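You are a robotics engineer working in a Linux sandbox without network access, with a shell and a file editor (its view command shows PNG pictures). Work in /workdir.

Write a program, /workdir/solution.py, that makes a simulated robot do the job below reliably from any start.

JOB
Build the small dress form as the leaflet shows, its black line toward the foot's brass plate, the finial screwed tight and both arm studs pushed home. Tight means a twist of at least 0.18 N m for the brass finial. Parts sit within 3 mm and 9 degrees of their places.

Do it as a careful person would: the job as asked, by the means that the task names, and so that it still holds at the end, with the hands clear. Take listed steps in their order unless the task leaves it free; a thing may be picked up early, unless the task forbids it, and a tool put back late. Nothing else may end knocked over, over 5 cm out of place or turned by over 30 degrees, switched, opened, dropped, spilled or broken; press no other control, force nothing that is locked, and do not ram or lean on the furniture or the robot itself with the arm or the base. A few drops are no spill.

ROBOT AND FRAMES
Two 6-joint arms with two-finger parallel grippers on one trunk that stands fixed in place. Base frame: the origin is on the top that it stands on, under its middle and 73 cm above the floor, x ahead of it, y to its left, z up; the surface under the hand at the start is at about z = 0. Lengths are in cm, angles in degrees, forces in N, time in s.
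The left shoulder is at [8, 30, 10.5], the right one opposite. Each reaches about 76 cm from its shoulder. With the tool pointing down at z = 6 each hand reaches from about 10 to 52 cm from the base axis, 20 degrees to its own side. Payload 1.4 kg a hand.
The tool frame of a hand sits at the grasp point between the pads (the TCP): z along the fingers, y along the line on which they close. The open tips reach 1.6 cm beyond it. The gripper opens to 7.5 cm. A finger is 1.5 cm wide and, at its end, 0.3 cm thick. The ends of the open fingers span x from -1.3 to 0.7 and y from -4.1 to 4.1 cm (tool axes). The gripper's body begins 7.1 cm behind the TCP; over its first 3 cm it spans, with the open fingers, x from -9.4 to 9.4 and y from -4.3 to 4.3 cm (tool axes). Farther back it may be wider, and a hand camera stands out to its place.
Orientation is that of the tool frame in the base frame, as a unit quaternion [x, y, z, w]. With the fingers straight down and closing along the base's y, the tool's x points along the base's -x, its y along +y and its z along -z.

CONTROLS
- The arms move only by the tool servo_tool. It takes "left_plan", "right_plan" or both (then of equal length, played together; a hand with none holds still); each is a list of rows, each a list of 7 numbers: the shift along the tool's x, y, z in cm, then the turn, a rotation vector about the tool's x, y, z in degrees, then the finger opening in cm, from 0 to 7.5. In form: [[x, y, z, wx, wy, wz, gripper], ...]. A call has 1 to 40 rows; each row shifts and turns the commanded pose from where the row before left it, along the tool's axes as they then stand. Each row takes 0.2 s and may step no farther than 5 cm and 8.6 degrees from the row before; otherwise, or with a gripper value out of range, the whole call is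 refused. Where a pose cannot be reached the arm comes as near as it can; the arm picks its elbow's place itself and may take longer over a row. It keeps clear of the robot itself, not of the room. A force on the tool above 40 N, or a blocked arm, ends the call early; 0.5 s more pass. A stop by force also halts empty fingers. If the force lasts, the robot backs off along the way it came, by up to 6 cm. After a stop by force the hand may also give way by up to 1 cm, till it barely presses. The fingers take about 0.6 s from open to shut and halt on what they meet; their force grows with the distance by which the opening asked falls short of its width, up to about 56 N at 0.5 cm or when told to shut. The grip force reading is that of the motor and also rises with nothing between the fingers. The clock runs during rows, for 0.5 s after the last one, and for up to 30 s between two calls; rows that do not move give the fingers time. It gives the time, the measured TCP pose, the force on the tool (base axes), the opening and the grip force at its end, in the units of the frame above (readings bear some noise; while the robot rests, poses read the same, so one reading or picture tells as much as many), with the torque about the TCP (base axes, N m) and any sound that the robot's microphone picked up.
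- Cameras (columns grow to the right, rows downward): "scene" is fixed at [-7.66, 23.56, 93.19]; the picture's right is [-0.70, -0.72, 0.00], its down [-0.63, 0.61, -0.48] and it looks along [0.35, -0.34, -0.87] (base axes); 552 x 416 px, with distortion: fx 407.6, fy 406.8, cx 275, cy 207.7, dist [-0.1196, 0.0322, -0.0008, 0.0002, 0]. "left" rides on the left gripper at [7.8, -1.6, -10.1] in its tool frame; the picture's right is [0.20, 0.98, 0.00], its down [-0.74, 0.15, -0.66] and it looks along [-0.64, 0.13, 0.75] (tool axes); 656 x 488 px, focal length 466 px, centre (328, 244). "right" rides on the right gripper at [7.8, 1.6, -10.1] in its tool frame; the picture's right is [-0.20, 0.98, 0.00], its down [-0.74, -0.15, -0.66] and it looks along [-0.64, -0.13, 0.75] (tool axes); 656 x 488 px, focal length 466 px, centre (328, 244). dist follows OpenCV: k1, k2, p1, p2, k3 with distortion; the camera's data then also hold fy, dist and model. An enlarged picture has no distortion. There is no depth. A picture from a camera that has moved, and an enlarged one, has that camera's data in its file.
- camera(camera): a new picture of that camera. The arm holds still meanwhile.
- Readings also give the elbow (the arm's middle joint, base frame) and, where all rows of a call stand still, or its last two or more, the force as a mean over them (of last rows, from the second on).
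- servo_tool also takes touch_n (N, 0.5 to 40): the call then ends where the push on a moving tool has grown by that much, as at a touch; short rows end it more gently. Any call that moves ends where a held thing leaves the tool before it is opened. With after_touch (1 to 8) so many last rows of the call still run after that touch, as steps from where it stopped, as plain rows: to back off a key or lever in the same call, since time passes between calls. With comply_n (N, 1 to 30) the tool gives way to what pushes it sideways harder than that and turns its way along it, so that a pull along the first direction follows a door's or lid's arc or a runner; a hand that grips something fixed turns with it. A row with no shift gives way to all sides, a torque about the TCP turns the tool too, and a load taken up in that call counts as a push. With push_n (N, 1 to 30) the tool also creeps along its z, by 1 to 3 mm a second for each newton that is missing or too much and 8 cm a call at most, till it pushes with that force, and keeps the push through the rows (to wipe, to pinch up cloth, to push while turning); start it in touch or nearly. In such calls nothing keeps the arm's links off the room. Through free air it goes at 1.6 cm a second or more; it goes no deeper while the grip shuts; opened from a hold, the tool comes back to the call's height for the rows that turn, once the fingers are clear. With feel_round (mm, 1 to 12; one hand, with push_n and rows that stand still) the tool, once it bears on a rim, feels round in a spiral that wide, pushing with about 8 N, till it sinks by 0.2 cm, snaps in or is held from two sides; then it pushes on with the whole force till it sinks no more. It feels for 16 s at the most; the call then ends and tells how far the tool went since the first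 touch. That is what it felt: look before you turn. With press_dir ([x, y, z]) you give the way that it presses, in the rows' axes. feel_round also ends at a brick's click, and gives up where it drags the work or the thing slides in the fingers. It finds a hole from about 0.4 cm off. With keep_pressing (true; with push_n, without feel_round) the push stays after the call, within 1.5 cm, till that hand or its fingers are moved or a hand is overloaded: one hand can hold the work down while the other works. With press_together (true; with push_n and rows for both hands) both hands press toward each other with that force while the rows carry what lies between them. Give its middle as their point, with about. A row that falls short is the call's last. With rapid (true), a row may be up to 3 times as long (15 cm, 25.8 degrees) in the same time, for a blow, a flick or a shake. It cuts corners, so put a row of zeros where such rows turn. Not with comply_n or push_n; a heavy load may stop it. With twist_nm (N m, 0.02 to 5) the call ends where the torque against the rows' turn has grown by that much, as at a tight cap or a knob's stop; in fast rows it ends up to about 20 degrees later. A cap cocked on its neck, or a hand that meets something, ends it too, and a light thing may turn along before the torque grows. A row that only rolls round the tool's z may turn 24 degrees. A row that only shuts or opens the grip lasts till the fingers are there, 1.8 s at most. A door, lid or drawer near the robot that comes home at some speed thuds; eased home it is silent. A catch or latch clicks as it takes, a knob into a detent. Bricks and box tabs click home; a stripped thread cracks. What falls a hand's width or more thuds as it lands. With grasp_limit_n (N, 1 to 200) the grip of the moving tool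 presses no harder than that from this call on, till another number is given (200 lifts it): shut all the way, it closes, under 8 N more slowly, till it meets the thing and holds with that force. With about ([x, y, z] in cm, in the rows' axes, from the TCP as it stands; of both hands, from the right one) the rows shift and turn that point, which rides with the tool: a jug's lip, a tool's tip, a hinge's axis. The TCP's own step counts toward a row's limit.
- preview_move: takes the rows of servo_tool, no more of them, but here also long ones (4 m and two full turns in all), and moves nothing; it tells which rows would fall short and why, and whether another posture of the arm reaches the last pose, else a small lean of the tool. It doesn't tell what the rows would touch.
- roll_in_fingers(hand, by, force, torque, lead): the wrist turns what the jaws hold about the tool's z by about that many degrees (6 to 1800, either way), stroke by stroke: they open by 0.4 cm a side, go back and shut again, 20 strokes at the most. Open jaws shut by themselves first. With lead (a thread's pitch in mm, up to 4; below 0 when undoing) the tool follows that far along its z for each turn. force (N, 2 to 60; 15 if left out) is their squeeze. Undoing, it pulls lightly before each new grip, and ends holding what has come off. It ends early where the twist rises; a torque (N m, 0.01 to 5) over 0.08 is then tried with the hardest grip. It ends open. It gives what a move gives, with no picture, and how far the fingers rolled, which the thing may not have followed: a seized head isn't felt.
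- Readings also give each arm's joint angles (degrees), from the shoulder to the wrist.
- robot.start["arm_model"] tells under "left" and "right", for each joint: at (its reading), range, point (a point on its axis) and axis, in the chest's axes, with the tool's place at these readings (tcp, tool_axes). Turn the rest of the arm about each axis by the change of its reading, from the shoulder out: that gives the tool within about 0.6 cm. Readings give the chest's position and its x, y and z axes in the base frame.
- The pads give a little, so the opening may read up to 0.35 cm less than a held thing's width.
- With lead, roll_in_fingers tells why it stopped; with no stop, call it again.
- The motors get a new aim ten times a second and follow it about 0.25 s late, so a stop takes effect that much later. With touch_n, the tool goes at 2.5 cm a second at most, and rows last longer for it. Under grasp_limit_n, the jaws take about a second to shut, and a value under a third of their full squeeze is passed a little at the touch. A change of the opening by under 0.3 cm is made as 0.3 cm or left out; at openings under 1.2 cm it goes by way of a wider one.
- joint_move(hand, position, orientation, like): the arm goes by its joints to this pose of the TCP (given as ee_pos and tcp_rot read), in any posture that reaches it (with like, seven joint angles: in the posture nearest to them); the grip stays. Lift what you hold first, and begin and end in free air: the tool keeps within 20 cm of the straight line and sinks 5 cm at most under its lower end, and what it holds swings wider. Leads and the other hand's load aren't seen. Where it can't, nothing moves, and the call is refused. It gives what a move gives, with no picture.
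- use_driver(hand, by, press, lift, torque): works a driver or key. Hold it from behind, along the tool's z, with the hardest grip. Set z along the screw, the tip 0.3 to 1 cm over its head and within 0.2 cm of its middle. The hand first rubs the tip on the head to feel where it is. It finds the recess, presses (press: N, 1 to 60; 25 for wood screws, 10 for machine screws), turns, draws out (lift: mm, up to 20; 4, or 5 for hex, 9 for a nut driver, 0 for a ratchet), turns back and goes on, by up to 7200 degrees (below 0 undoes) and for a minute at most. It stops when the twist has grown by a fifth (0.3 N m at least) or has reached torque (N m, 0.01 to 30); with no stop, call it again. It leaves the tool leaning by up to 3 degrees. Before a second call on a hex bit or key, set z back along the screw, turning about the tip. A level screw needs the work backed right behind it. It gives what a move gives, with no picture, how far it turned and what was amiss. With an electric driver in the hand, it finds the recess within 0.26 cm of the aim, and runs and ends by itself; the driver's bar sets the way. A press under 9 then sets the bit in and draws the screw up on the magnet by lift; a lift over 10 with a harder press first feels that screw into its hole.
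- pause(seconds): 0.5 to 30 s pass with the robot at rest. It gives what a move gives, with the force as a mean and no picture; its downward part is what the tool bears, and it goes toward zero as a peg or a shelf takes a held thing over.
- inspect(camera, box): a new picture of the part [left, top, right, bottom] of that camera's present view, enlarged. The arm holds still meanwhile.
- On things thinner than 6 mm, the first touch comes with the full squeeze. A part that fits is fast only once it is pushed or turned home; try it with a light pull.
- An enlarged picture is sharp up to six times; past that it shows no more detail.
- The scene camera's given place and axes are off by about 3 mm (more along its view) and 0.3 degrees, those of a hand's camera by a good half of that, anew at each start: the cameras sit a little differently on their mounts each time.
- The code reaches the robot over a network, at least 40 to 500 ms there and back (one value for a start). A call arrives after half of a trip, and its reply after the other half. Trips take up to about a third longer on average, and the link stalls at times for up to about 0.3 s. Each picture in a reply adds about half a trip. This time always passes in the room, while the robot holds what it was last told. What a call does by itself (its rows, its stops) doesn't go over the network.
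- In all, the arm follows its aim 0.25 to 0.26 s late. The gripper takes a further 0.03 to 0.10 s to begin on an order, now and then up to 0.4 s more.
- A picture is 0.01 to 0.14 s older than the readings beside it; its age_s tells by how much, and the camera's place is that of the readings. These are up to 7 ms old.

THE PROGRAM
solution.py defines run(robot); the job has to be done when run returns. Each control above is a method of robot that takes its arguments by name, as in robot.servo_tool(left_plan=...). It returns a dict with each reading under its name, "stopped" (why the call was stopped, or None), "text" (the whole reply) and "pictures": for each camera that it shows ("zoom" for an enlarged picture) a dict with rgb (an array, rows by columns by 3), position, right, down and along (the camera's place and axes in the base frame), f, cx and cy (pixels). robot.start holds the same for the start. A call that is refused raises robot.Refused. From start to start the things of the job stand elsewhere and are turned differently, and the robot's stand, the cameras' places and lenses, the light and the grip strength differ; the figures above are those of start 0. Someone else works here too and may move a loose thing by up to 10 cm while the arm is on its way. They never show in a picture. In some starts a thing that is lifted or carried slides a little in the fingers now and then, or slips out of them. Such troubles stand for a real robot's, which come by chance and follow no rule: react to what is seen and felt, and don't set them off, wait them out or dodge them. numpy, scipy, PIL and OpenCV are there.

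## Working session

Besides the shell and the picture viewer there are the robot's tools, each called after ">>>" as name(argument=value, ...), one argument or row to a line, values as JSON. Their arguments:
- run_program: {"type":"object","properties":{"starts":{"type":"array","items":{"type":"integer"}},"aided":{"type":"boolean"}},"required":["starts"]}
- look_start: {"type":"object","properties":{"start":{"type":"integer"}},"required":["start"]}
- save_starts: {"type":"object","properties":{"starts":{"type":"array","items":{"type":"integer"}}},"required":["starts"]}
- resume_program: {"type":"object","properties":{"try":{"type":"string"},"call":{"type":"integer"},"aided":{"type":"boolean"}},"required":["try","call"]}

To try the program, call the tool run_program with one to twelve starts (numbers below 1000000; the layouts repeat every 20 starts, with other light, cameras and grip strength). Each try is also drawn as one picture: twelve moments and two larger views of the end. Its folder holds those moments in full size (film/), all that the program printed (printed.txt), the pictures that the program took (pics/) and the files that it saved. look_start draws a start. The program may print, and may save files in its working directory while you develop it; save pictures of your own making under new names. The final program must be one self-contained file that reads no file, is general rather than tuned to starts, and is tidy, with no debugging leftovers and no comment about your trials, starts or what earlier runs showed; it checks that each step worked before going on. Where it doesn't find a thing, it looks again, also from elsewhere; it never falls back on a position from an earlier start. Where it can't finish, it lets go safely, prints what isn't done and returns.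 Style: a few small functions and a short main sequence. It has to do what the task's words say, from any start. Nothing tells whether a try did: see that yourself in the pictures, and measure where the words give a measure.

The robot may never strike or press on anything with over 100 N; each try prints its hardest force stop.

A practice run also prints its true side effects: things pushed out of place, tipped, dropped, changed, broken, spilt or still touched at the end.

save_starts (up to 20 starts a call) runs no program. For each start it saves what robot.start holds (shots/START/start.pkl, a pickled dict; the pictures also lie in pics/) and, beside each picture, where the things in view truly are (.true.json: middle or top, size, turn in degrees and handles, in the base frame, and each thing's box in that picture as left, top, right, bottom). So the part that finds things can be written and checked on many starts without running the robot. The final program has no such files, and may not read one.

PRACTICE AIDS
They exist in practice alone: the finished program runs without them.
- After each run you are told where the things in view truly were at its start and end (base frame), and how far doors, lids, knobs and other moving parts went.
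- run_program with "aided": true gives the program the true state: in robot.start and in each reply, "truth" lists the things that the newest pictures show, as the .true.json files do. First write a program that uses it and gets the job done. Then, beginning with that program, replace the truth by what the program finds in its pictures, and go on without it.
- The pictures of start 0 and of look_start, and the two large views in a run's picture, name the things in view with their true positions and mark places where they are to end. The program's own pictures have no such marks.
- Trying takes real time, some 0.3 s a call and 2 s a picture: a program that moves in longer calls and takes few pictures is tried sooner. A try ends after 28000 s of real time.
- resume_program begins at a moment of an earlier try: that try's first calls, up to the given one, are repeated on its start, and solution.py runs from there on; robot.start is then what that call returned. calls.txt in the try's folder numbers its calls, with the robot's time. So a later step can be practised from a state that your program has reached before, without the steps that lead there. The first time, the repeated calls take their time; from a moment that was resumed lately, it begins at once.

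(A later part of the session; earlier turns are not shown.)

>>> run_program(
  starts=[205,210,211,216,200,203,208,209,213,214,219,201],
)

```text
start 205: the program ran to its end; ended at 3279 s after 2367 calls; force stops 0; side effects: none; picture: runs/063_start205/film.png
truly, at the start (base frame, cm): black foot middle [24.7, 0.1, 1.7], turned 162.0 degrees; column middle [36.3, -17.1, 13.5], turned -80.0 degrees; turned stem middle [29.0, -31.7, 1.9], turned -159.0 degrees; hem plate middle [32.5, 20.7, 0.4], turned 53.0 degrees; hip section middle [47.5, 38.6, 1.8], turned -56.0 degrees; waist section middle [43.4, -29.4, 1.6], turned -1.0 degrees; rib section middle [16.2, 14.5, 1.0], turned 43.0 degrees; bust section middle [44.4, 25.3, 1.3], turned -170.0 degrees; shoulder section middle [23.8, 35.7, 1.7], turned 167.0 degrees; neck section middle [10.3, -0.6, 0.9], turned 43.0 degrees; neck plate middle [25.9, -41.4, 0.4], turned 64.0 degrees; arm stud middle [29.2, -16.4, 4.0], turned 99.0 degrees; arm stud middle [29.9, -20.1, 4.0], turned 100.0 degrees; brass finial middle [39.6, -39.4, 1.4], turned 172.0 degrees; parts holder middle [33.3, -17.6, 2.5], turned -80.0 degrees; dress form leaflet middle [63.1, 1.9, 13.3], turned -93.0 degrees
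truly, at the end (base frame, cm): black foot middle [25.6, 1.9, 1.7], turned 78.0 degrees; column middle [25.6, 2.0, 14.1], turned -102.0 degrees; turned stem middle [25.6, 1.9, 5.7], turned -148.0 degrees; hem plate middle [25.6, 1.9, 8.0], turned 81.0 degrees; hip section middle [25.4, 2.0, 10.2], turned 78.0 degrees; waist section middle [25.5, 2.0, 13.6], turned 79.0 degrees; rib section middle [25.8, 1.9, 16.2], turned 79.0 degrees; bust section middle [26.0, 1.9, 18.4], turned 78.0 degrees; shoulder section middle [25.8, 1.9, 21.4], turned 78.0 degrees; neck section middle [25.7, 1.9, 24.0], turned -45.0 degrees; neck plate middle [25.7, 1.9, 25.2], turned 179.0 degrees; arm stud middle [26.4, 5.7, 21.0], turned 168.0 degrees; arm stud middle [24.8, -1.9, 21.0], turned 5.0 degrees; brass finial middle [25.6, 2.0, 27.0], turned 158.0 degrees
   ! left 836.70 ['stopped in row 31 (left hand): the held thing left the tool; the commanded pose is now the measured one']
TROUBLE 1 516 837.70 left arm: stopped in row 31 (left hand): the held thing left the tool; the commanded pose is now the measured one < thread fetch bring set_down travel play
found again hip [40.88 16.41  0.  ] 0.00
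The dress form is built.
LEANS [-0.09 -0.05  0.  ] [-0.08  0.01  0.  ]

start 210: the program ran to its end; ended at 5103 s after 3146 calls; force stops 2, the hardest at 82 N; side effects: none; picture: runs/063_start210/film.png
truly, at the start (base frame, cm): black foot middle [44.3, 10.8, 1.7], turned -153.0 degrees; column middle [29.0, -5.0, 13.5], turned -135.0 degrees; turned stem middle [8.6, 4.7, 1.9], turned -72.0 degrees; hem plate middle [33.1, 23.3, 0.4], turned 47.0 degrees; hip section middle [42.4, 33.3, 1.8], turned -53.0 degrees; waist section middle [17.8, -11.5, 1.6], turned 42.0 degrees; rib section middle [24.8, 13.7, 1.0], turned -18.0 degrees; bust section middle [30.1, 51.4, 1.3], turned -95.0 degrees; shoulder section middle [60.3, 21.2, 1.7], turned -22.0 degrees; neck section middle [39.0, -2.6, 0.9], turned 108.0 degrees; neck plate middle [16.3, 1.2, 0.4], turned -1.0 degrees; arm stud middle [22.9, -1.5, 4.0], turned 45.0 degrees; brass finial middle [31.7, -21.3, 1.4], turned -42.0 degrees; parts holder middle [26.9, -2.8, 2.5], turned -135.0 degrees; dress form leaflet middle [58.9, -3.6, 13.3], turned -136.0 degrees
truly, at the end (base frame, cm): black foot middle [30.7, 16.8, 1.7], turned 145.0 degrees; column middle [35.4, 25.3, 3.6], turned -72.0 degrees; turned stem middle [27.4, 22.8, 4.5], turned -77.0 degrees; hem plate middle [29.6, 23.4, 4.3], turned -72.0 degrees; hip section middle [31.7, 24.1, 4.2], turned 108.0 degrees; waist section middle [34.9, 25.1, 3.7], turned 108.0 degrees; rib section middle [37.3, 25.9, 3.2], turned 108.0 degrees; bust section middle [39.5, 26.5, 2.8], turned 108.0 degrees; shoulder section middle [42.3, 27.5, 2.7], turned 108.0 degrees; arm stud middle [20.8, 22.2, 0.9], turned -63.0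 degrees; parts holder middle [29.2, -5.9, 2.5], turned -60.0 degrees
   ! right 3142.10 ['stopped in row 1 (right hand): the force on the tool passed its limit at 42 N (the readings are from after the stop); the commanded pose is now the 
TROUBLE 1 2015 3142.10 right arm: stopped in row 1 (right hand): the force on the tool passed its limit at 42 N (the readings are from after the stop); the commanded pose is now the measured one < fit_stud start_stud fetch present bring take close_on shut_on jaws play
   ! right 3182.80 ['stopped in row 8 (right hand): the force on the tool passed its limit at 82 N (the readings are from after the stop); the commanded pose is now the 
TROUBLE 2 2047 3182.80 right arm: stopped in row 8 (right hand): the force on the tool passed its limit at 82 N (the readings are from after the stop); the commanded pose is now the measured one < fit_stud start_stud fetch present bring take close_on settle play
TROUBLE 3 2209 3402.40 the stud 2 is not where it was < fit_stud start_stud fetch take draw_out
found again stud 2 [37.61 -1.02  1.04] 90.00
TROUBLE 4 2369 3699.10 the foot is not where it was < fit_stud start_stud follow_foot locate
found again foot [29.23 16.2   0.  ] 0.00
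TROUBLE 5 2492 3934.50 the left arm cannot reach along that line < fit_stud start_stud work_in go course
TROUBLE 6 2567 4050.80 the left arm cannot reach along that line < fit_stud start_stud go course
TROUBLE 7 2841 4562.30 stud 2 does not go into its hole < fit_stud start_stud
TROUBLE 8 3121 5067.30 stud 2 does not go into its hole < fit_stud start_stud
Stopped: stud 2 does not go into its hole. Not done: push stud 2 home, leave the holder at its place, stand the form upright.

start 211: the program ran to its end; ended at 3545 s after 2725 calls; force stops 0; side effects: none; picture: runs/063_start211/film.png
truly, at the start (base frame, cm): black foot middle [36.5, 17.0, 1.7], turned -89.0 degrees; column middle [47.1, -5.1, 13.5], turned -98.0 degrees; turned stem middle [26.7, -25.4, 1.9], turned -101.0 degrees; hem plate middle [22.4, 17.3, 0.4], turned 108.0 degrees; hip section middle [49.2, 52.7, 1.8], turned -162.0 degrees; waist section middle [48.0, -21.8, 1.6], turned 171.0 degrees; rib section middle [19.9, 35.6, 1.0], turned 61.0 degrees; bust section middle [33.9, 40.2, 1.3], turned -23.0 degrees; shoulder section middle [46.1, 41.7, 1.7], turned 97.0 degrees; neck section middle [23.5, -13.2, 0.9], turned 89.0 degrees; neck plate middle [25.9, -3.4, 0.4], turned -57.0 degrees; arm stud middle [40.6, -2.2, 4.0], turned 82.0 degrees; brass finial middle [23.7, 6.9, 1.4], turned -129.0 degrees; dress form leaflet middle [62.6, 19.4, 13.3], turned -90.0 degrees; parts holder middle [44.1, -4.6, 2.5], turned -98.0 degrees
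truly, at the end (base frame, cm): black foot middle [18.9, -2.9, 1.7], turned -108.0 degrees; turned stem middle [18.9, -2.9, 5.7], turned -126.0 degrees; hem plate middle [18.9, -2.9, 8.0], turned 72.0 degrees; hip section middle [19.1, -3.0, 10.1], turned -108.0 degrees; waist section middle [18.9, -2.9, 13.5], turned -109.0 degrees; rib section middle [18.7, -2.8, 16.1], turned -111.0 degrees; bust section middle [18.5, -2.7, 18.4], turned -111.0 degrees; shoulder section middle [18.7, -2.8, 21.4], turned -111.0 degrees; neck section middle [18.9, -2.9, 24.0], turned 42.0 degrees; neck plate middle [18.9, -2.9, 25.2], turned 59.0 degrees; arm stud middle [20.2, 0.7, 21.0], turned 159.0 degrees; arm stud middle [17.5, -6.5, 21.0], turned 4.0 degrees; brass finial middle [18.9, -2.9, 27.0], turned 143.0 degrees
TROUBLE 1 1879 2540.60 stud 1 is held the wrong way for its hole < fit_stud start_stud
The dress form is built.
LEANS [-0.23  0.35 -0.  ] [0.06 0.11 0.  ]

start 216: the program ran to its end; ended at 3358 s after 2265 calls; force stops 0; side effects: none; picture: runs/063_start216/film.png
truly, at the start (base frame, cm): black foot middle [32.1, -12.8, 1.7], turned 92.0 degrees; column middle [37.1, -39.3, 13.5], turned -86.0 degrees; turned stem middle [35.1, -65.3, 1.9], turned 125.0 degrees; hem plate middle [21.3, -40.7, 0.4], turned 121.0 degrees; hip section middle [15.4, -17.7, 1.8], turned 163.0 degrees; waist section middle [5.4, -51.2, 1.6], turned 141.0 degrees; rib section middle [37.8, -26.1, 1.0], turned -126.0 degrees; bust section middle [22.9, 12.9, 1.3], turned 145.0 degrees; shoulder section middle [38.2, 1.0, 1.7], turned 60.0 degrees; neck section middle [35.6, -52.0, 0.9], turned -48.0 degrees; neck plate middle [41.7, -48.8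, 0.4], turned 62.0 degrees; arm stud middle [30.1, -37.9, 4.0], turned 94.0 degrees; brass finial middle [43.9, -38.6, 1.4], turned 120.0 degrees; parts holder middle [34.1, -39.5, 2.5], turned -86.0 degrees
truly, at the end (base frame, cm): black foot middle [22.4, -3.9, 1.7], turned 88.0 degrees; turned stem middle [22.3, -3.8, 5.7], turned 168.0 degrees; hem plate middle [22.4, -3.9, 8.0], turned -96.0 degrees; hip section middle [22.2, -3.8, 10.1], turned 87.0 degrees; waist section middle [22.3, -3.8, 13.5], turned 86.0 degrees; rib section middle [22.6, -3.8, 16.1], turned 86.0 degrees; bust section middle [22.8, -3.9, 18.4], turned 85.0 degrees; shoulder section middle [22.5, -3.8, 21.4], turned 86.0 degrees; neck section middle [22.4, -3.8, 24.0], turned -4.0 degrees; neck plate middle [22.4, -3.8, 25.2], turned -161.0 degrees; arm stud middle [22.6, 0.0, 21.0], turned -3.0 degrees; arm stud middle [22.1, -7.6, 21.0], turned -4.0 degrees; brass finial middle [22.4, -3.8, 27.0], turned 115.0 degrees; parts holder middle [33.8, -39.7, 2.5], turned -86.0 degrees
TROUBLE 1 414 755.60 the hip is not where it was < thread fetch bring take close_on locate
found again hip [ 20.45 -25.38   0.  ] 0.00
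The dress form is built.
LEANS [-0.07  0.22 -0.  ] [-0.1   0.02  0.  ]

start 200: the program ran to its end; ended at 2905 s after 2362 calls; force stops 0; side effects: none; picture: runs/063_start200/film.png
truly, at the start (base frame, cm): black foot middle [30.9, -14.8, 1.7], turned -86.0 degrees; column middle [44.6, -30.4, 13.5], turned -88.0 degrees; turned stem middle [32.9, 1.0, 1.9], turned -143.0 degrees; hem plate middle [18.3, 0.6, 0.4], turned 5.0 degrees; hip section middle [43.9, -0.6, 1.8], turned -45.0 degrees; waist section middle [49.5, -47.7, 1.6], turned 113.0 degrees; rib section middle [15.9, -17.2, 1.0], turned 27.0 degrees; bust section middle [12.7, 15.7, 1.3], turned -77.0 degrees; shoulder section middle [28.2, 21.3, 1.7], turned -120.0 degrees; neck section middle [47.9, -18.8, 0.9], turned 86.0 degrees; neck plate middle [34.4, -46.6, 0.4], turned -144.0 degrees; arm stud middle [37.7, -28.7, 4.0], turned 92.0 degrees; dress form leaflet middle [62.0, -1.0, 13.3], turned -93.0 degrees; parts holder middle [41.6, -30.5, 2.5], turned -88.0 degrees
truly, at the end (base frame, cm): black foot middle [26.4, -0.7, 1.7], turned -102.0 degrees; column middle [26.4, -0.7, 14.1], turned -102.0 degrees; turned stem middle [26.4, -0.7, 5.7], turned 167.0 degrees; hem plate middle [26.4, -0.6, 8.0], turned 77.0 degrees; hip section middle [26.6, -0.7, 10.2], turned -103.0 degrees; waist section middle [26.4, -0.7, 13.6], turned -103.0 degrees; rib section middle [26.2, -0.6, 16.1], turned -102.0 degrees; bust section middle [25.9, -0.5, 18.4], turned -102.0 degrees; shoulder section middle [26.2, -0.6, 21.4], turned -102.0 degrees; neck section middle [26.3, -0.6, 24.0], turned 148.0 degrees; neck plate middle [26.3, -0.6, 25.2], turned -26.0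 degrees; arm stud middle [27.1, 3.1, 21.0], turned 168.0 degrees; arm stud middle [25.5, -4.4, 21.0], turned -12.0 degrees; brass finial middle [26.3, -0.7, 27.0], turned 82.0 degrees; parts holder middle [42.1, -30.4, 2.5], turned -91.0 degrees
TROUBLE 1 160 344.60 the hem plate is not where it was < place_foot bring take close_on locate
found again hem plate [24.97  6.91  0.  ] 0.00
The dress form is built.
LEANS [-0.15  0.01 -0.  ] [-0.04 -0.01  0.  ]

start 203: the program ran to its end; ended at 3837 s after 2494 calls; force stops 0; side effects: none; picture: runs/063_start203/film.png
truly, at the start (base frame, cm): black foot middle [36.0, 11.1, 1.7], turned -177.0 degrees; column middle [46.7, -5.7, 13.5], turned -88.0 degrees; turned stem middle [10.0, -1.5, 1.9], turned 114.0 degrees; hem plate middle [15.6, 21.6, 0.4], turned -102.0 degrees; hip section middle [27.5, 43.6, 1.8], turned 77.0 degrees; waist section middle [40.1, -20.1, 1.6], turned -34.0 degrees; rib section middle [41.7, 26.4, 1.0], turned 43.0 degrees; bust section middle [13.0, 43.5, 1.3], turned -98.0 degrees; shoulder section middle [42.4, 50.9, 1.7], turned -34.0 degrees; neck section middle [46.1, 11.9, 0.9], turned 178.0 degrees; neck plate middle [15.9, 3.2, 0.4], turned -87.0 degrees; arm stud middle [39.8, -4.1, 4.0], turned 92.0 degrees; arm stud middle [40.0, -7.8, 4.0], turned 92.0 degrees; brass finial middle [34.0, -3.7, 1.4], turned 16.0 degrees; dress form leaflet middle [62.5, 21.1, 13.3], turned -94.0 degrees; parts holder middle [43.7, -5.8, 2.5], turned -88.0 degrees
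truly, at the end (base frame, cm): black foot middle [22.3, 4.5, 1.7], turned 108.0 degrees; turned stem middle [22.3, 4.5, 5.7], turned -49.0 degrees; hem plate middle [22.3, 4.5, 8.0], turned -73.0 degrees; hip section middle [22.2, 4.5, 10.2], turned 107.0 degrees; waist section middle [22.3, 4.5, 13.6], turned 106.0 degrees; rib section middle [22.5, 4.6, 16.2], turned 106.0 degrees; bust section middle [22.8, 4.6, 18.4], turned 107.0 degrees; shoulder section middle [22.5, 4.5, 21.4], turned 108.0 degrees; neck section middle [22.4, 4.5, 24.0], turned 174.0 degrees; neck plate middle [22.4, 4.5, 25.2], turned 63.0 degrees; arm stud middle [21.2, 8.1, 21.0], turned -163.0 degrees; arm stud middle [23.5, 0.8, 21.0], turned 17.0 degrees; brass finial middle [22.3, 4.5, 27.0], turned -1.0 degrees
The dress form is built.
LEANS [ 0.16  0.21 -0.  ] [-0.08  0.06  0.  ]

start 208: the program ran to its end; ended at 2668 s after 2150 calls; force stops 0; side effects: none; picture: runs/063_start208/film.png
truly, at the start (base frame, cm): black foot middle [33.1, -7.3, 1.7], turned -172.0 degrees; column middle [44.6, -33.4, 13.5], turned -107.0 degrees; turned stem middle [55.2, -42.0, 1.9], turned -67.0 degrees; hem plate middle [47.8, 21.7, 0.4], turned -115.0 degrees; hip section middle [35.3, 27.5, 1.8], turned 89.0 degrees; waist section middle [22.8, -49.6, 1.6], turned 20.0 degrees; rib section middle [16.5, -4.2, 1.0], turned 124.0 degrees; bust section middle [13.9, 17.3, 1.3], turned -91.0 degrees; shoulder section middle [32.4, 14.9, 1.7], turned 107.0 degrees; neck section middle [39.1, -20.1, 0.9], turned -27.0 degrees; neck plate middle [44.5, -52.2, 0.4], turned -15.0 degrees; arm stud middle [38.6, -29.6, 4.0], turned 73.0 degrees; arm stud middle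 [37.5, -33.2, 4.0], turned 73.0 degrees; brass finial middle [64.6, -39.9, 1.4], turned -178.0 degrees; parts holder middle [41.7, -32.5, 2.5], turned -107.0 degrees; dress form leaflet middle [63.6, -12.7, 13.3], turned -91.0 degrees
truly, at the end (base frame, cm): black foot middle [27.8, -0.2, 1.7], turned 108.0 degrees; turned stem middle [27.8, -0.2, 5.7], turned -32.0 degrees; hem plate middle [27.8, -0.2, 8.0], turned 108.0 degrees; hip section middle [27.6, -0.2, 10.1], turned 108.0 degrees; waist section middle [27.8, -0.2, 13.5], turned 104.0 degrees; rib section middle [28.0, -0.1, 16.1], turned 107.0 degrees; bust section middle [28.2, -0.1, 18.4], turned 107.0 degrees; shoulder section middle [28.0, -0.1, 21.4], turned 107.0 degrees; neck section middle [27.9, -0.1, 24.0], turned -50.0 degrees; neck plate middle [27.8, -0.1, 25.2], turned 28.0 degrees; arm stud middle [26.7, 3.5, 21.0], turned -163.0 degrees; arm stud middle [28.9, -3.8, 21.0], turned 17.0 degrees; brass finial middle [27.8, -0.2, 27.0], turned 144.0 degrees; parts holder middle [42.4, -32.4, 2.5], turned -109.0 degrees
TROUBLE 1 289 472.10 the hem plate is not where it was < thread fetch take close_on locate
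found again hem plate [46.65 28.4   0.  ] 0.00
The dress form is built.
LEANS [-0.06 -0.02  0.  ] [-0.05  0.01  0.  ]

start 209: the simulator could not run this start; take another

start 213: the program ran to its end; ended at 3539 s after 2202 calls; force stops 0; side effects: fm arm1 on the floor; picture: runs/063_start213/film.png
truly, at the start (base frame, cm): black foot middle [22.0, -1.8, 1.7], turned -77.0 degrees; column middle [32.9, -24.1, 13.5], turned -94.0 degrees; turned stem middle [55.0, -36.2, 1.9], turned 54.0 degrees; hem plate middle [13.9, 15.0, 0.4], turned -7.0 degrees; hip section middle [37.8, 31.8, 1.8], turned -140.0 degrees; waist section middle [28.7, -44.8, 1.6], turned -148.0 degrees; rib section middle [46.2, -16.6, 1.0], turned -110.0 degrees; bust section middle [18.3, 33.0, 1.3], turned 156.0 degrees; shoulder section middle [38.4, -0.1, 1.7], turned -45.0 degrees; neck section middle [15.0, -15.4, 0.9], turned 69.0 degrees; neck plate middle [42.2, -34.5, 0.4], turned 83.0 degrees; arm stud middle [26.0, -25.5, 4.0], turned 86.0 degrees; brass finial middle [43.2, -27.8, 1.4], turned 24.0 degrees; parts holder middle [29.9, -23.9, 2.5], turned -94.0 degrees; dress form leaflet middle [61.8, 7.6, 13.3], turned -90.0 degrees
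truly, at the end (base frame, cm): black foot middle [17.1, -11.2, 6.4], turned -74.0 degrees; turned stem middle [13.3, -12.5, 5.5], turned 103.0 degrees; hem plate middle [11.2, -13.1, 5.2], turned 107.0 degrees; hip section middle [9.1, -13.8, 5.0], turned -73.0 degrees; bust section middle [1.5, -16.4, 2.8], turned -73.0 degrees; shoulder section middle [-1.3, -17.3, 2.5], turned -73.0 degrees; neck section middle [-3.7, -18.0, 2.1], turned 104.0 degrees; neck plate middle [-4.9, -18.4, 1.9], turned -70.0 degrees; arm stud middle [24.6, -21.7, 4.0], turned 159.0 degrees; arm stud middle [-16.1, 32.7, -71.6], turned -12.0 degrees; brass finial middle [-6.5, -19.0, 1.5], turned 108.0 degrees; parts holder middle [28.1, -24.2, 2.5], turned -99.0 degrees
   ! right 1368.00 ['stopped in row 9 (right hand): the held thing left the tool; the commanded pose is now the measured one']
TROUBLE 1 996 1368.00 right arm: stopped in row 9 (right hand): the held thing left the tool; the commanded pose is now the measured one < start_finial fetch bring take go play
found again finial [ 36.32 -25.84   2.52] 143.00
TROUBLE 2 1029 1423.80 no way to take the finial < stand_up bring next_move
TROUBLE 3 1038 1435.10 no way to take the finial < stand_up bring next_move
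TROUBLE 4 1047 1447.50 no way to take the finial < stand_up bring next_move
   ! left 1562.00 ['stopped in row 6 (left hand): the held thing left the tool; the commanded pose is now the measured one']
TROUBLE 5 1132 1562.90 left arm: stopped in row 6 (left hand): the held thing left the tool; the commanded pose is now the measured one < stand_up bring set_down go play
   ! left 1586.00 ['stopped in row 6 (left hand): the held thing left the tool; the commanded pose is now the measured one']
TROUBLE 6 1151 1586.90 left arm: stopped in row 6 (left hand): the held thing left the tool; the commanded pose is now the measured one < recover put_aside set_down go play
found again finial [29.48 20.55  1.27] 88.00
TROUBLE 7 1901 2448.80 the right arm cannot go that way < fit_stud start_stud work_in go play
   ! right 2472.70 ['the right forearm leant on something, up to 7 N']
   ! right 2476.40 ['the right forearm leant on something, up to 5 N']
TROUBLE 8 1928 2481.80 the stud 1 is not where it was < recover put_aside set_down locate
   ! right 2493.00 ['heard: thud, thud']
TROUBLE 9 2059 3051.30 cannot find the stud 1 < recover find_again
TROUBLE 10 2068 3060.50 the stud 1 is not where it was < stand_up look_over
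TROUBLE 11 2196 3535.60 cannot find the stud 1 < recover find_again
Stopped: cannot find the stud 1. Not done: push stud 1 home, push stud 2 home, leave the holder at its place, stand the form upright.

start 214: the program ran to its end; ended at 2501 s after 2141 calls; force stops 0; side effects: none; picture: runs/063_start214/film.png
truly, at the start (base frame, cm): black foot middle [32.8, -5.3, 1.7], turned -88.0 degrees; column middle [40.1, -20.5, 13.5], turned -87.0 degrees; turned stem middle [49.6, -46.1, 1.9], turned 169.0 degrees; hem plate middle [46.1, 1.4, 0.4], turned -75.0 degrees; hip section middle [18.1, 7.8, 1.8], turned 143.0 degrees; waist section middle [30.9, -35.7, 1.6], turned -107.0 degrees; rib section middle [14.1, 20.9, 1.0], turned -47.0 degrees; bust section middle [15.1, -11.1, 1.3], turned -165.0 degrees; shoulder section middle [38.0, 24.2, 1.7], turned 112.0 degrees; neck section middle [50.6, -40.1, 0.9], turned -14.0 degrees; neck plate middle [21.8, -20.7, 0.4], turned 22.0 degrees; arm stud middle [33.2, -19.0, 4.0], turned 93.0 degrees; arm stud middle [33.4, -22.7, 4.0], turned 93.0 degrees; brass finial middle [21.2, -33.9, 1.4], turned 95.0 degrees; parts holder middle [37.1, -20.7, 2.5], turned -87.0 degrees; dress form leaflet middle [63.6, -1.2, 13.3], turned -90.0 degrees
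truly, at the end (base frame, cm): black foot middle [30.5, -0.3, 1.7], turned -107.0 degrees; turned stem middle [30.5, -0.2, 5.7], turned -157.0 degrees; hem plate middle [30.5, -0.3, 8.0], turned -107.0 degrees; hip section middle [30.7, -0.3, 10.1], turned -107.0 degrees; waist section middle [30.6, -0.3, 13.5], turned -107.0 degrees; rib section middle [30.3, -0.2, 16.1], turned -107.0 degrees; bust section middle [30.1, -0.1, 18.4], turned -107.0 degrees; shoulder section middle [30.4, -0.2, 21.4], turned -107.0 degrees; neck section middle [30.5, -0.3, 24.0], turned 9.0 degrees; neck plate middle [30.5, -0.3, 25.2], turned 56.0 degrees; arm stud middle [31.6, 3.4, 21.0], turned 163.0 degrees; arm stud middle [29.4, -3.9, 21.0], turned -12.0 degrees; brass finial middle [30.5, -0.2, 27.0], turned 57.0 degrees; parts holder middle [36.9, -20.8, 2.5], turned -89.0 degrees
TROUBLE 1 301 447.10 the hem plate is not where it was < thread fetch take close_on locate
found again hem plate [45.73 -6.8   0.  ] 0.00
line bust False 0 0.06
The dress form is built.
LEANS [-0.12  0.02 -0.  ] [-0.07 -0.04  0.  ]

start 219: the program ran to its end; ended at 901 s after 527 calls; force stops 0; side effects: none; picture: runs/063_start219/film.png
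truly, at the start (base frame, cm): black foot middle [39.7, 1.6, 1.7], turned 109.0 degrees; column middle [36.9, -23.4, 13.5], turned -69.0 degrees; turned stem middle [31.8, -49.2, 1.9], turned 171.0 degrees; hem plate middle [18.6, -14.0, 0.4], turned 102.0 degrees; hip section middle [49.1, 29.9, 1.8], turned -163.0 degrees; waist section middle [55.9, -44.0, 1.6], turned 175.0 degrees; rib section middle [15.5, 19.7, 1.0], turned -15.0 degrees; shoulder section middle [43.5, 16.7, 1.7], turned -106.0 degrees; neck section middle [26.0, -4.6, 0.9], turned 107.0 degrees; neck plate middle [46.4, -26.4, 0.4], turned 65.0 degrees; arm stud middle [29.9, -24.2, 4.0], turned 111.0 degrees; brass finial middle [45.8, -11.0, 1.4], turned -31.0 degrees; parts holder middle [34.1, -24.5, 2.5], turned -69.0 degrees; dress form leaflet middle [63.7, -7.8, 13.3], turned -90.0 degrees
truly, at the end (base frame, cm): black foot middle [25.9, 1.8, 1.7], turned 78.0 degrees; column middle [22.6, -15.8, 1.4], turned -93.0 degrees; turned stem middle [31.8, -49.2, 1.9], turned 171.0 degrees; hem plate middle [18.6, -14.0, 0.4], turned 102.0 degrees; hip section middle [49.1, 29.9, 1.8], turned -163.0 degrees; waist section middle [55.9, -44.0, 1.6], turned 175.0 degrees; rib section middle [15.5, 19.7, 1.0], turned -15.0 degrees; bust section middle [32.4, 22.6, 1.3], turned 163.0 degrees; shoulder section middle [43.5, 16.7, 1.7], turned -106.0 degrees; neck section middle [25.8, -38.7, 0.9], turned -42.0 degrees; neck plate middle [46.4, -26.4, 0.4], turned 65.0 degrees; arm stud middle [29.9, -24.4, 4.0], turned 147.0 degrees; brass finial middle [45.8, -11.0, 1.4], turned -31.0 degrees; parts holder middle [34.1, -24.9, 2.5], turned -70.0 degrees
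   ! left 365.60 ['stopped in row 1 (left hand): the held thing left the tool; the commanded pose is now the measured one']
TROUBLE 1 238 366.40 left arm: stopped in row 1 (left hand): the held thing left the tool; the commanded pose is now the measured one < set_column join mate settle play
TROUBLE 2 376 629.80 cannot find the column < recover find_again
TROUBLE 3 385 636.80 the column is not where it was < stand_up look_over
TROUBLE 4 519 885.00 cannot find the column < recover find_again
Stopped: cannot find the column. Not done: set the column, thread the stem, thread the hem plate, thread the hip, thread the waist, thread the rib, thread the bust, thread the shoulder, thread the neck, thread the neck plate, start the finial, tighten the finial, push stud 1 home, push stud 2 home, leave the holder at its place, stand the form upright.

start 201: the program ran to its end; ended at 2662 s after 2266 calls; force stops 0; side effects: none; picture: runs/063_start201/film.png
truly, at the start (base frame, cm): black foot middle [23.5, -0.2, 1.7], turned 37.0 degrees; column middle [36.8, -18.4, 13.5], turned -94.0 degrees; turned stem middle [18.8, -41.2, 1.9], turned 47.0 degrees; hem plate middle [25.4, 28.4, 0.4], turned -61.0 degrees; hip section middle [39.5, 23.0, 1.8], turned 55.0 degrees; waist section middle [40.6, -46.6, 1.6], turned -55.0 degrees; rib section middle [38.4, -2.7, 1.0], turned -101.0 degrees; bust section middle [24.9, 40.4, 1.3], turned -142.0 degrees; shoulder section middle [44.8, 7.7, 1.7], turned -112.0 degrees; neck section middle [30.3, -33.5, 0.9], turned -107.0 degrees; neck plate middle [64.5, -34.4, 0.4], turned -150.0 degrees; arm stud middle [30.1, -16.1, 4.0], turned 86.0 degrees; arm stud middle [29.9, -19.9, 4.0], turned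 86.0 degrees; brass finial middle [17.9, -20.4, 1.4], turned 10.0 degrees; parts holder middle [33.8, -18.2, 2.5], turned -94.0 degrees; dress form leaflet middle [64.0, -4.1, 13.3], turned -89.0 degrees
truly, at the end (base frame, cm): black foot middle [19.8, -1.9, 1.7], turned 77.0 degrees; turned stem middle [19.7, -1.9, 5.7], turned 4.0 degrees; hem plate middle [19.8, -1.9, 8.0], turned -103.0 degrees; hip section middle [19.6, -1.9, 10.2], turned 74.0 degrees; waist section middle [19.8, -1.9, 13.5], turned 76.0 degrees; rib section middle [19.9, -2.0, 16.1], turned 76.0 degrees; bust section middle [20.2, -2.0, 18.4], turned 75.0 degrees; shoulder section middle [19.9, -2.0, 21.4], turned 75.0 degrees; neck section middle [19.8, -1.9, 24.0], turned -69.0 degrees; neck plate middle [19.8, -1.9, 25.2], turned -56.0 degrees; arm stud middle [20.7, 1.8, 21.0], turned 165.0 degrees; arm stud middle [18.8, -5.6, 21.0], turned -19.0 degrees; brass finial middle [19.8, -1.9, 27.0], turned -55.0 degrees
TROUBLE 1 247 423.40 the stem is not where it was < thread fetch bring take close_on locate
found again stem [ 16.15 -33.71   0.  ] 0.00
TROUBLE 2 2081 2492.30 the right hand cannot press on the form's side < fit_stud press_studs face_hole
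The dress form is built.
LEANS [-0.06  0.18 -0.  ] [-0.07  0.08  0.  ]
```

```bash
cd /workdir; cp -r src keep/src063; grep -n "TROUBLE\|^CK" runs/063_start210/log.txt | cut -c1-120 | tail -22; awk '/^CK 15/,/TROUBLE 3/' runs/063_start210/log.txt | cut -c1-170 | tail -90
```

```text
470:CK took neck 1023 1744.00
488:CK 11 1056 1798.80
499:CK took neck plate 1085 1838.70
524:CK 12 1120 1897.80
534:CK took finial 1147 1935.70
569:CK 13 1183 1993.90
677:CK 14 1767 2775.70
695:CK took stud 1 1809 2842.00
752:CK 15 1984 3093.40
765:TROUBLE 1 2015 3142.10 right arm: stopped in row 1 (right hand): the force on the tool passed its limit at 42 N (the
774:TROUBLE 2 2047 3182.80 right arm: stopped in row 8 (right hand): the force on the tool passed its limit at 82 N (the
821:TROUBLE 3 2209 3402.40 the stud 2 is not where it was < fit_stud start_stud fetch take draw_out
855:CK took stud 2 2298 3562.80
897:TROUBLE 4 2369 3699.10 the foot is not where it was < fit_stud start_stud follow_foot locate
933:CK took stud 2 2453 3857.40
956:TROUBLE 5 2492 3934.50 the left arm cannot reach along that line < fit_stud start_stud work_in go course
974:CK took stud 2 2554 4024.00
985:TROUBLE 6 2567 4050.80 the left arm cannot reach along that line < fit_stud start_stud go course
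998:CK took stud 2 2623 4148.30
1091:TROUBLE 7 2841 4562.30 stud 2 does not go into its hole < fit_stud start_stud
1105:CK took stud 2 2897 4646.50
1200:TROUBLE 8 3121 5067.30 stud 2 does not go into its hole < fit_stud start_stud
CK 15 1984 3093.40
move holder right 1.00 2.29 inf [25.9  -6.16]
locate 239 holder 0.59 0.96 [ 0.18  0.02 -0.11] [0.23 0.41 0.06]
   settle 0.93 1.47
   settle 0.93 0.85
   settle 0.94 0.44
   settle 0.83 0.64
   settle 2.19 2.02
   settle 1.68 1.38
   settle 1.61 1.94
   settle 1.60 1.91
at [ 0.26 -0.12 -1.58] [-1.61  1.02 -0.08] [ 0.86  5.    4.29 -5.    4.52  2.09]
   ! right 3142.10 ['stopped in row 1 (right hand): the force on the tool passed its limit at 42 N (the readings are from after the stop); the commanded pose is now the 
TROUBLE 1 2015 3142.10 right arm: stopped in row 1 (right hand): the force on the tool passed its limit at 42 N (the readings are from after the stop); the commanded pose
move holder right 1.00 2.21 inf [24.85 -3.91]
locate 240 holder 0.62 0.83 [ 1.11  1.83 -0.06] [0.17 0.55 0.06]
   settle 1.19 1.20
   settle 1.11 1.34
   settle 1.04 1.57
   settle 0.97 0.84
   settle 2.27 1.78
   ! right 3182.80 ['stopped in row 8 (right hand): the force on the tool passed its limit at 82 N (the readings are from after the stop); the commanded pose is now the 
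TROUBLE 2 2047 3182.80 right arm: stopped in row 8 (right hand): the force on the tool passed its limit at 82 N (the readings are from after the stop); the commanded pose
move holder right 1.00 2.48 inf [28.38 -6.29]
locate 241 holder 0.80 0.48 [ 0.16 -0.12 -0.01] [0.05 0.55 0.19]
   settle 0.62 1.04
   settle 0.06 0.30
   settle 0.23 0.27
   settle 0.12 0.33
at [ 0.05 -0.11  0.02] [ 0.3  -0.08  0.1 ] [-0.19  0.82  0.1   0.14 -0.41  0.06]
shut holder 3.35
hold 242 holder 0.77 0.49 3.35 [-0.01  0.02  0.04] [-0.09  0.72 -0.67]
locate 243 holder 0.78 0.47 [-0.07 -0.03 -0.03] [ 0.06  0.64 -0.28]
locate 244 holder 0.58 0.97 [ 0.11 -0.33 -0.01] [-0.62  0.48  0.15]
   settle 0.55 0.87
   settle 0.06 0.33
locate 245 holder 0.56 0.98 [ 0.18  0.06 -0.01] [-0.68  0.5   0.21]
   settle 0.08 0.30
at [-0.02 -0.01 -0.08] [ 0.03 -0.14 -0.27] [ 0.26  0.47 -0.47 -0.84  0.48  0.27]
shut stud 2 0.00
locate 246 holder 0.58 0.88 [-0.16  0.01  0.01] [-0.62  0.58 -0.2 ]
   settle 0.47 0.67
   settle 0.13 0.19
locate 247 holder 0.55 0.97 [ 0.15  0.   -0.  ] [-0.67  0.5   0.23]
   settle 0.11 0.15
at [ 0.03 -0.1   0.03] [0.03 0.12 0.07] [ 0.12  0.58 -0.45 -0.76  0.32  0.11]
shut stud 2 0.00
locate 248 holder 0.58 0.86 [-0.18 -0.06  0.01] [-0.63  0.58 -0.29]
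   settle 0.59 1.04
   settle 0.08 0.24
locate 249 holder 0.55 0.96 [ 0.19  0.06 -0.01] [-0.67  0.49  0.29]
   settle 0.23 0.71
   settle 0.19 0.66
   settle 0.12 0.58
at [-0.1   0.07 -0.02] [-0.06 -0.57  0.05] [ 0.31  0.31 -0.25 -1.02  0.42  0.26]
shut stud 2 1.92
vantage right holder 3.56 [ 16.23 -45.23 129.14  69.14 -32.51  29.79]
locate 250 holder 0.55 0.91 [-0.52  0.34 -0.52] [0.27 1.42 0.04]
locate 251 holder 0.58 0.91 [-0.09  0.86 -0.11] [0.34 1.48 0.41]
drawn stud 2 right 0.01 moved 0.76
locate 252 holder 0.59 0.89 [-0.73  1.07 -0.04] [ 0.28  1.46 -0.11]
drawn stud 2 right 0.01 moved 2.06
locate 253 holder 0.57 1.00 [ 0.96 -2.24 -0.03] [-0.61  0.72 -0.53]
   settle 0.49 0.53
   settle 0.16 0.47
locate 254 holder 0.55 0.98 [ 0.19 -0.02  0.01] [-0.68  0.46  0.26]
   settle 0.11 0.28
at [-0.1  -0.06 -0.01] [-0.15  0.21  0.11] [-0.08  0.62 -0.67 -0.46 -0.    0.12]
shut stud 2 0.00
TROUBLE 3 2209 3402.40 the stud 2 is not where it was < fit_stud start_stud fetch take draw_out
```

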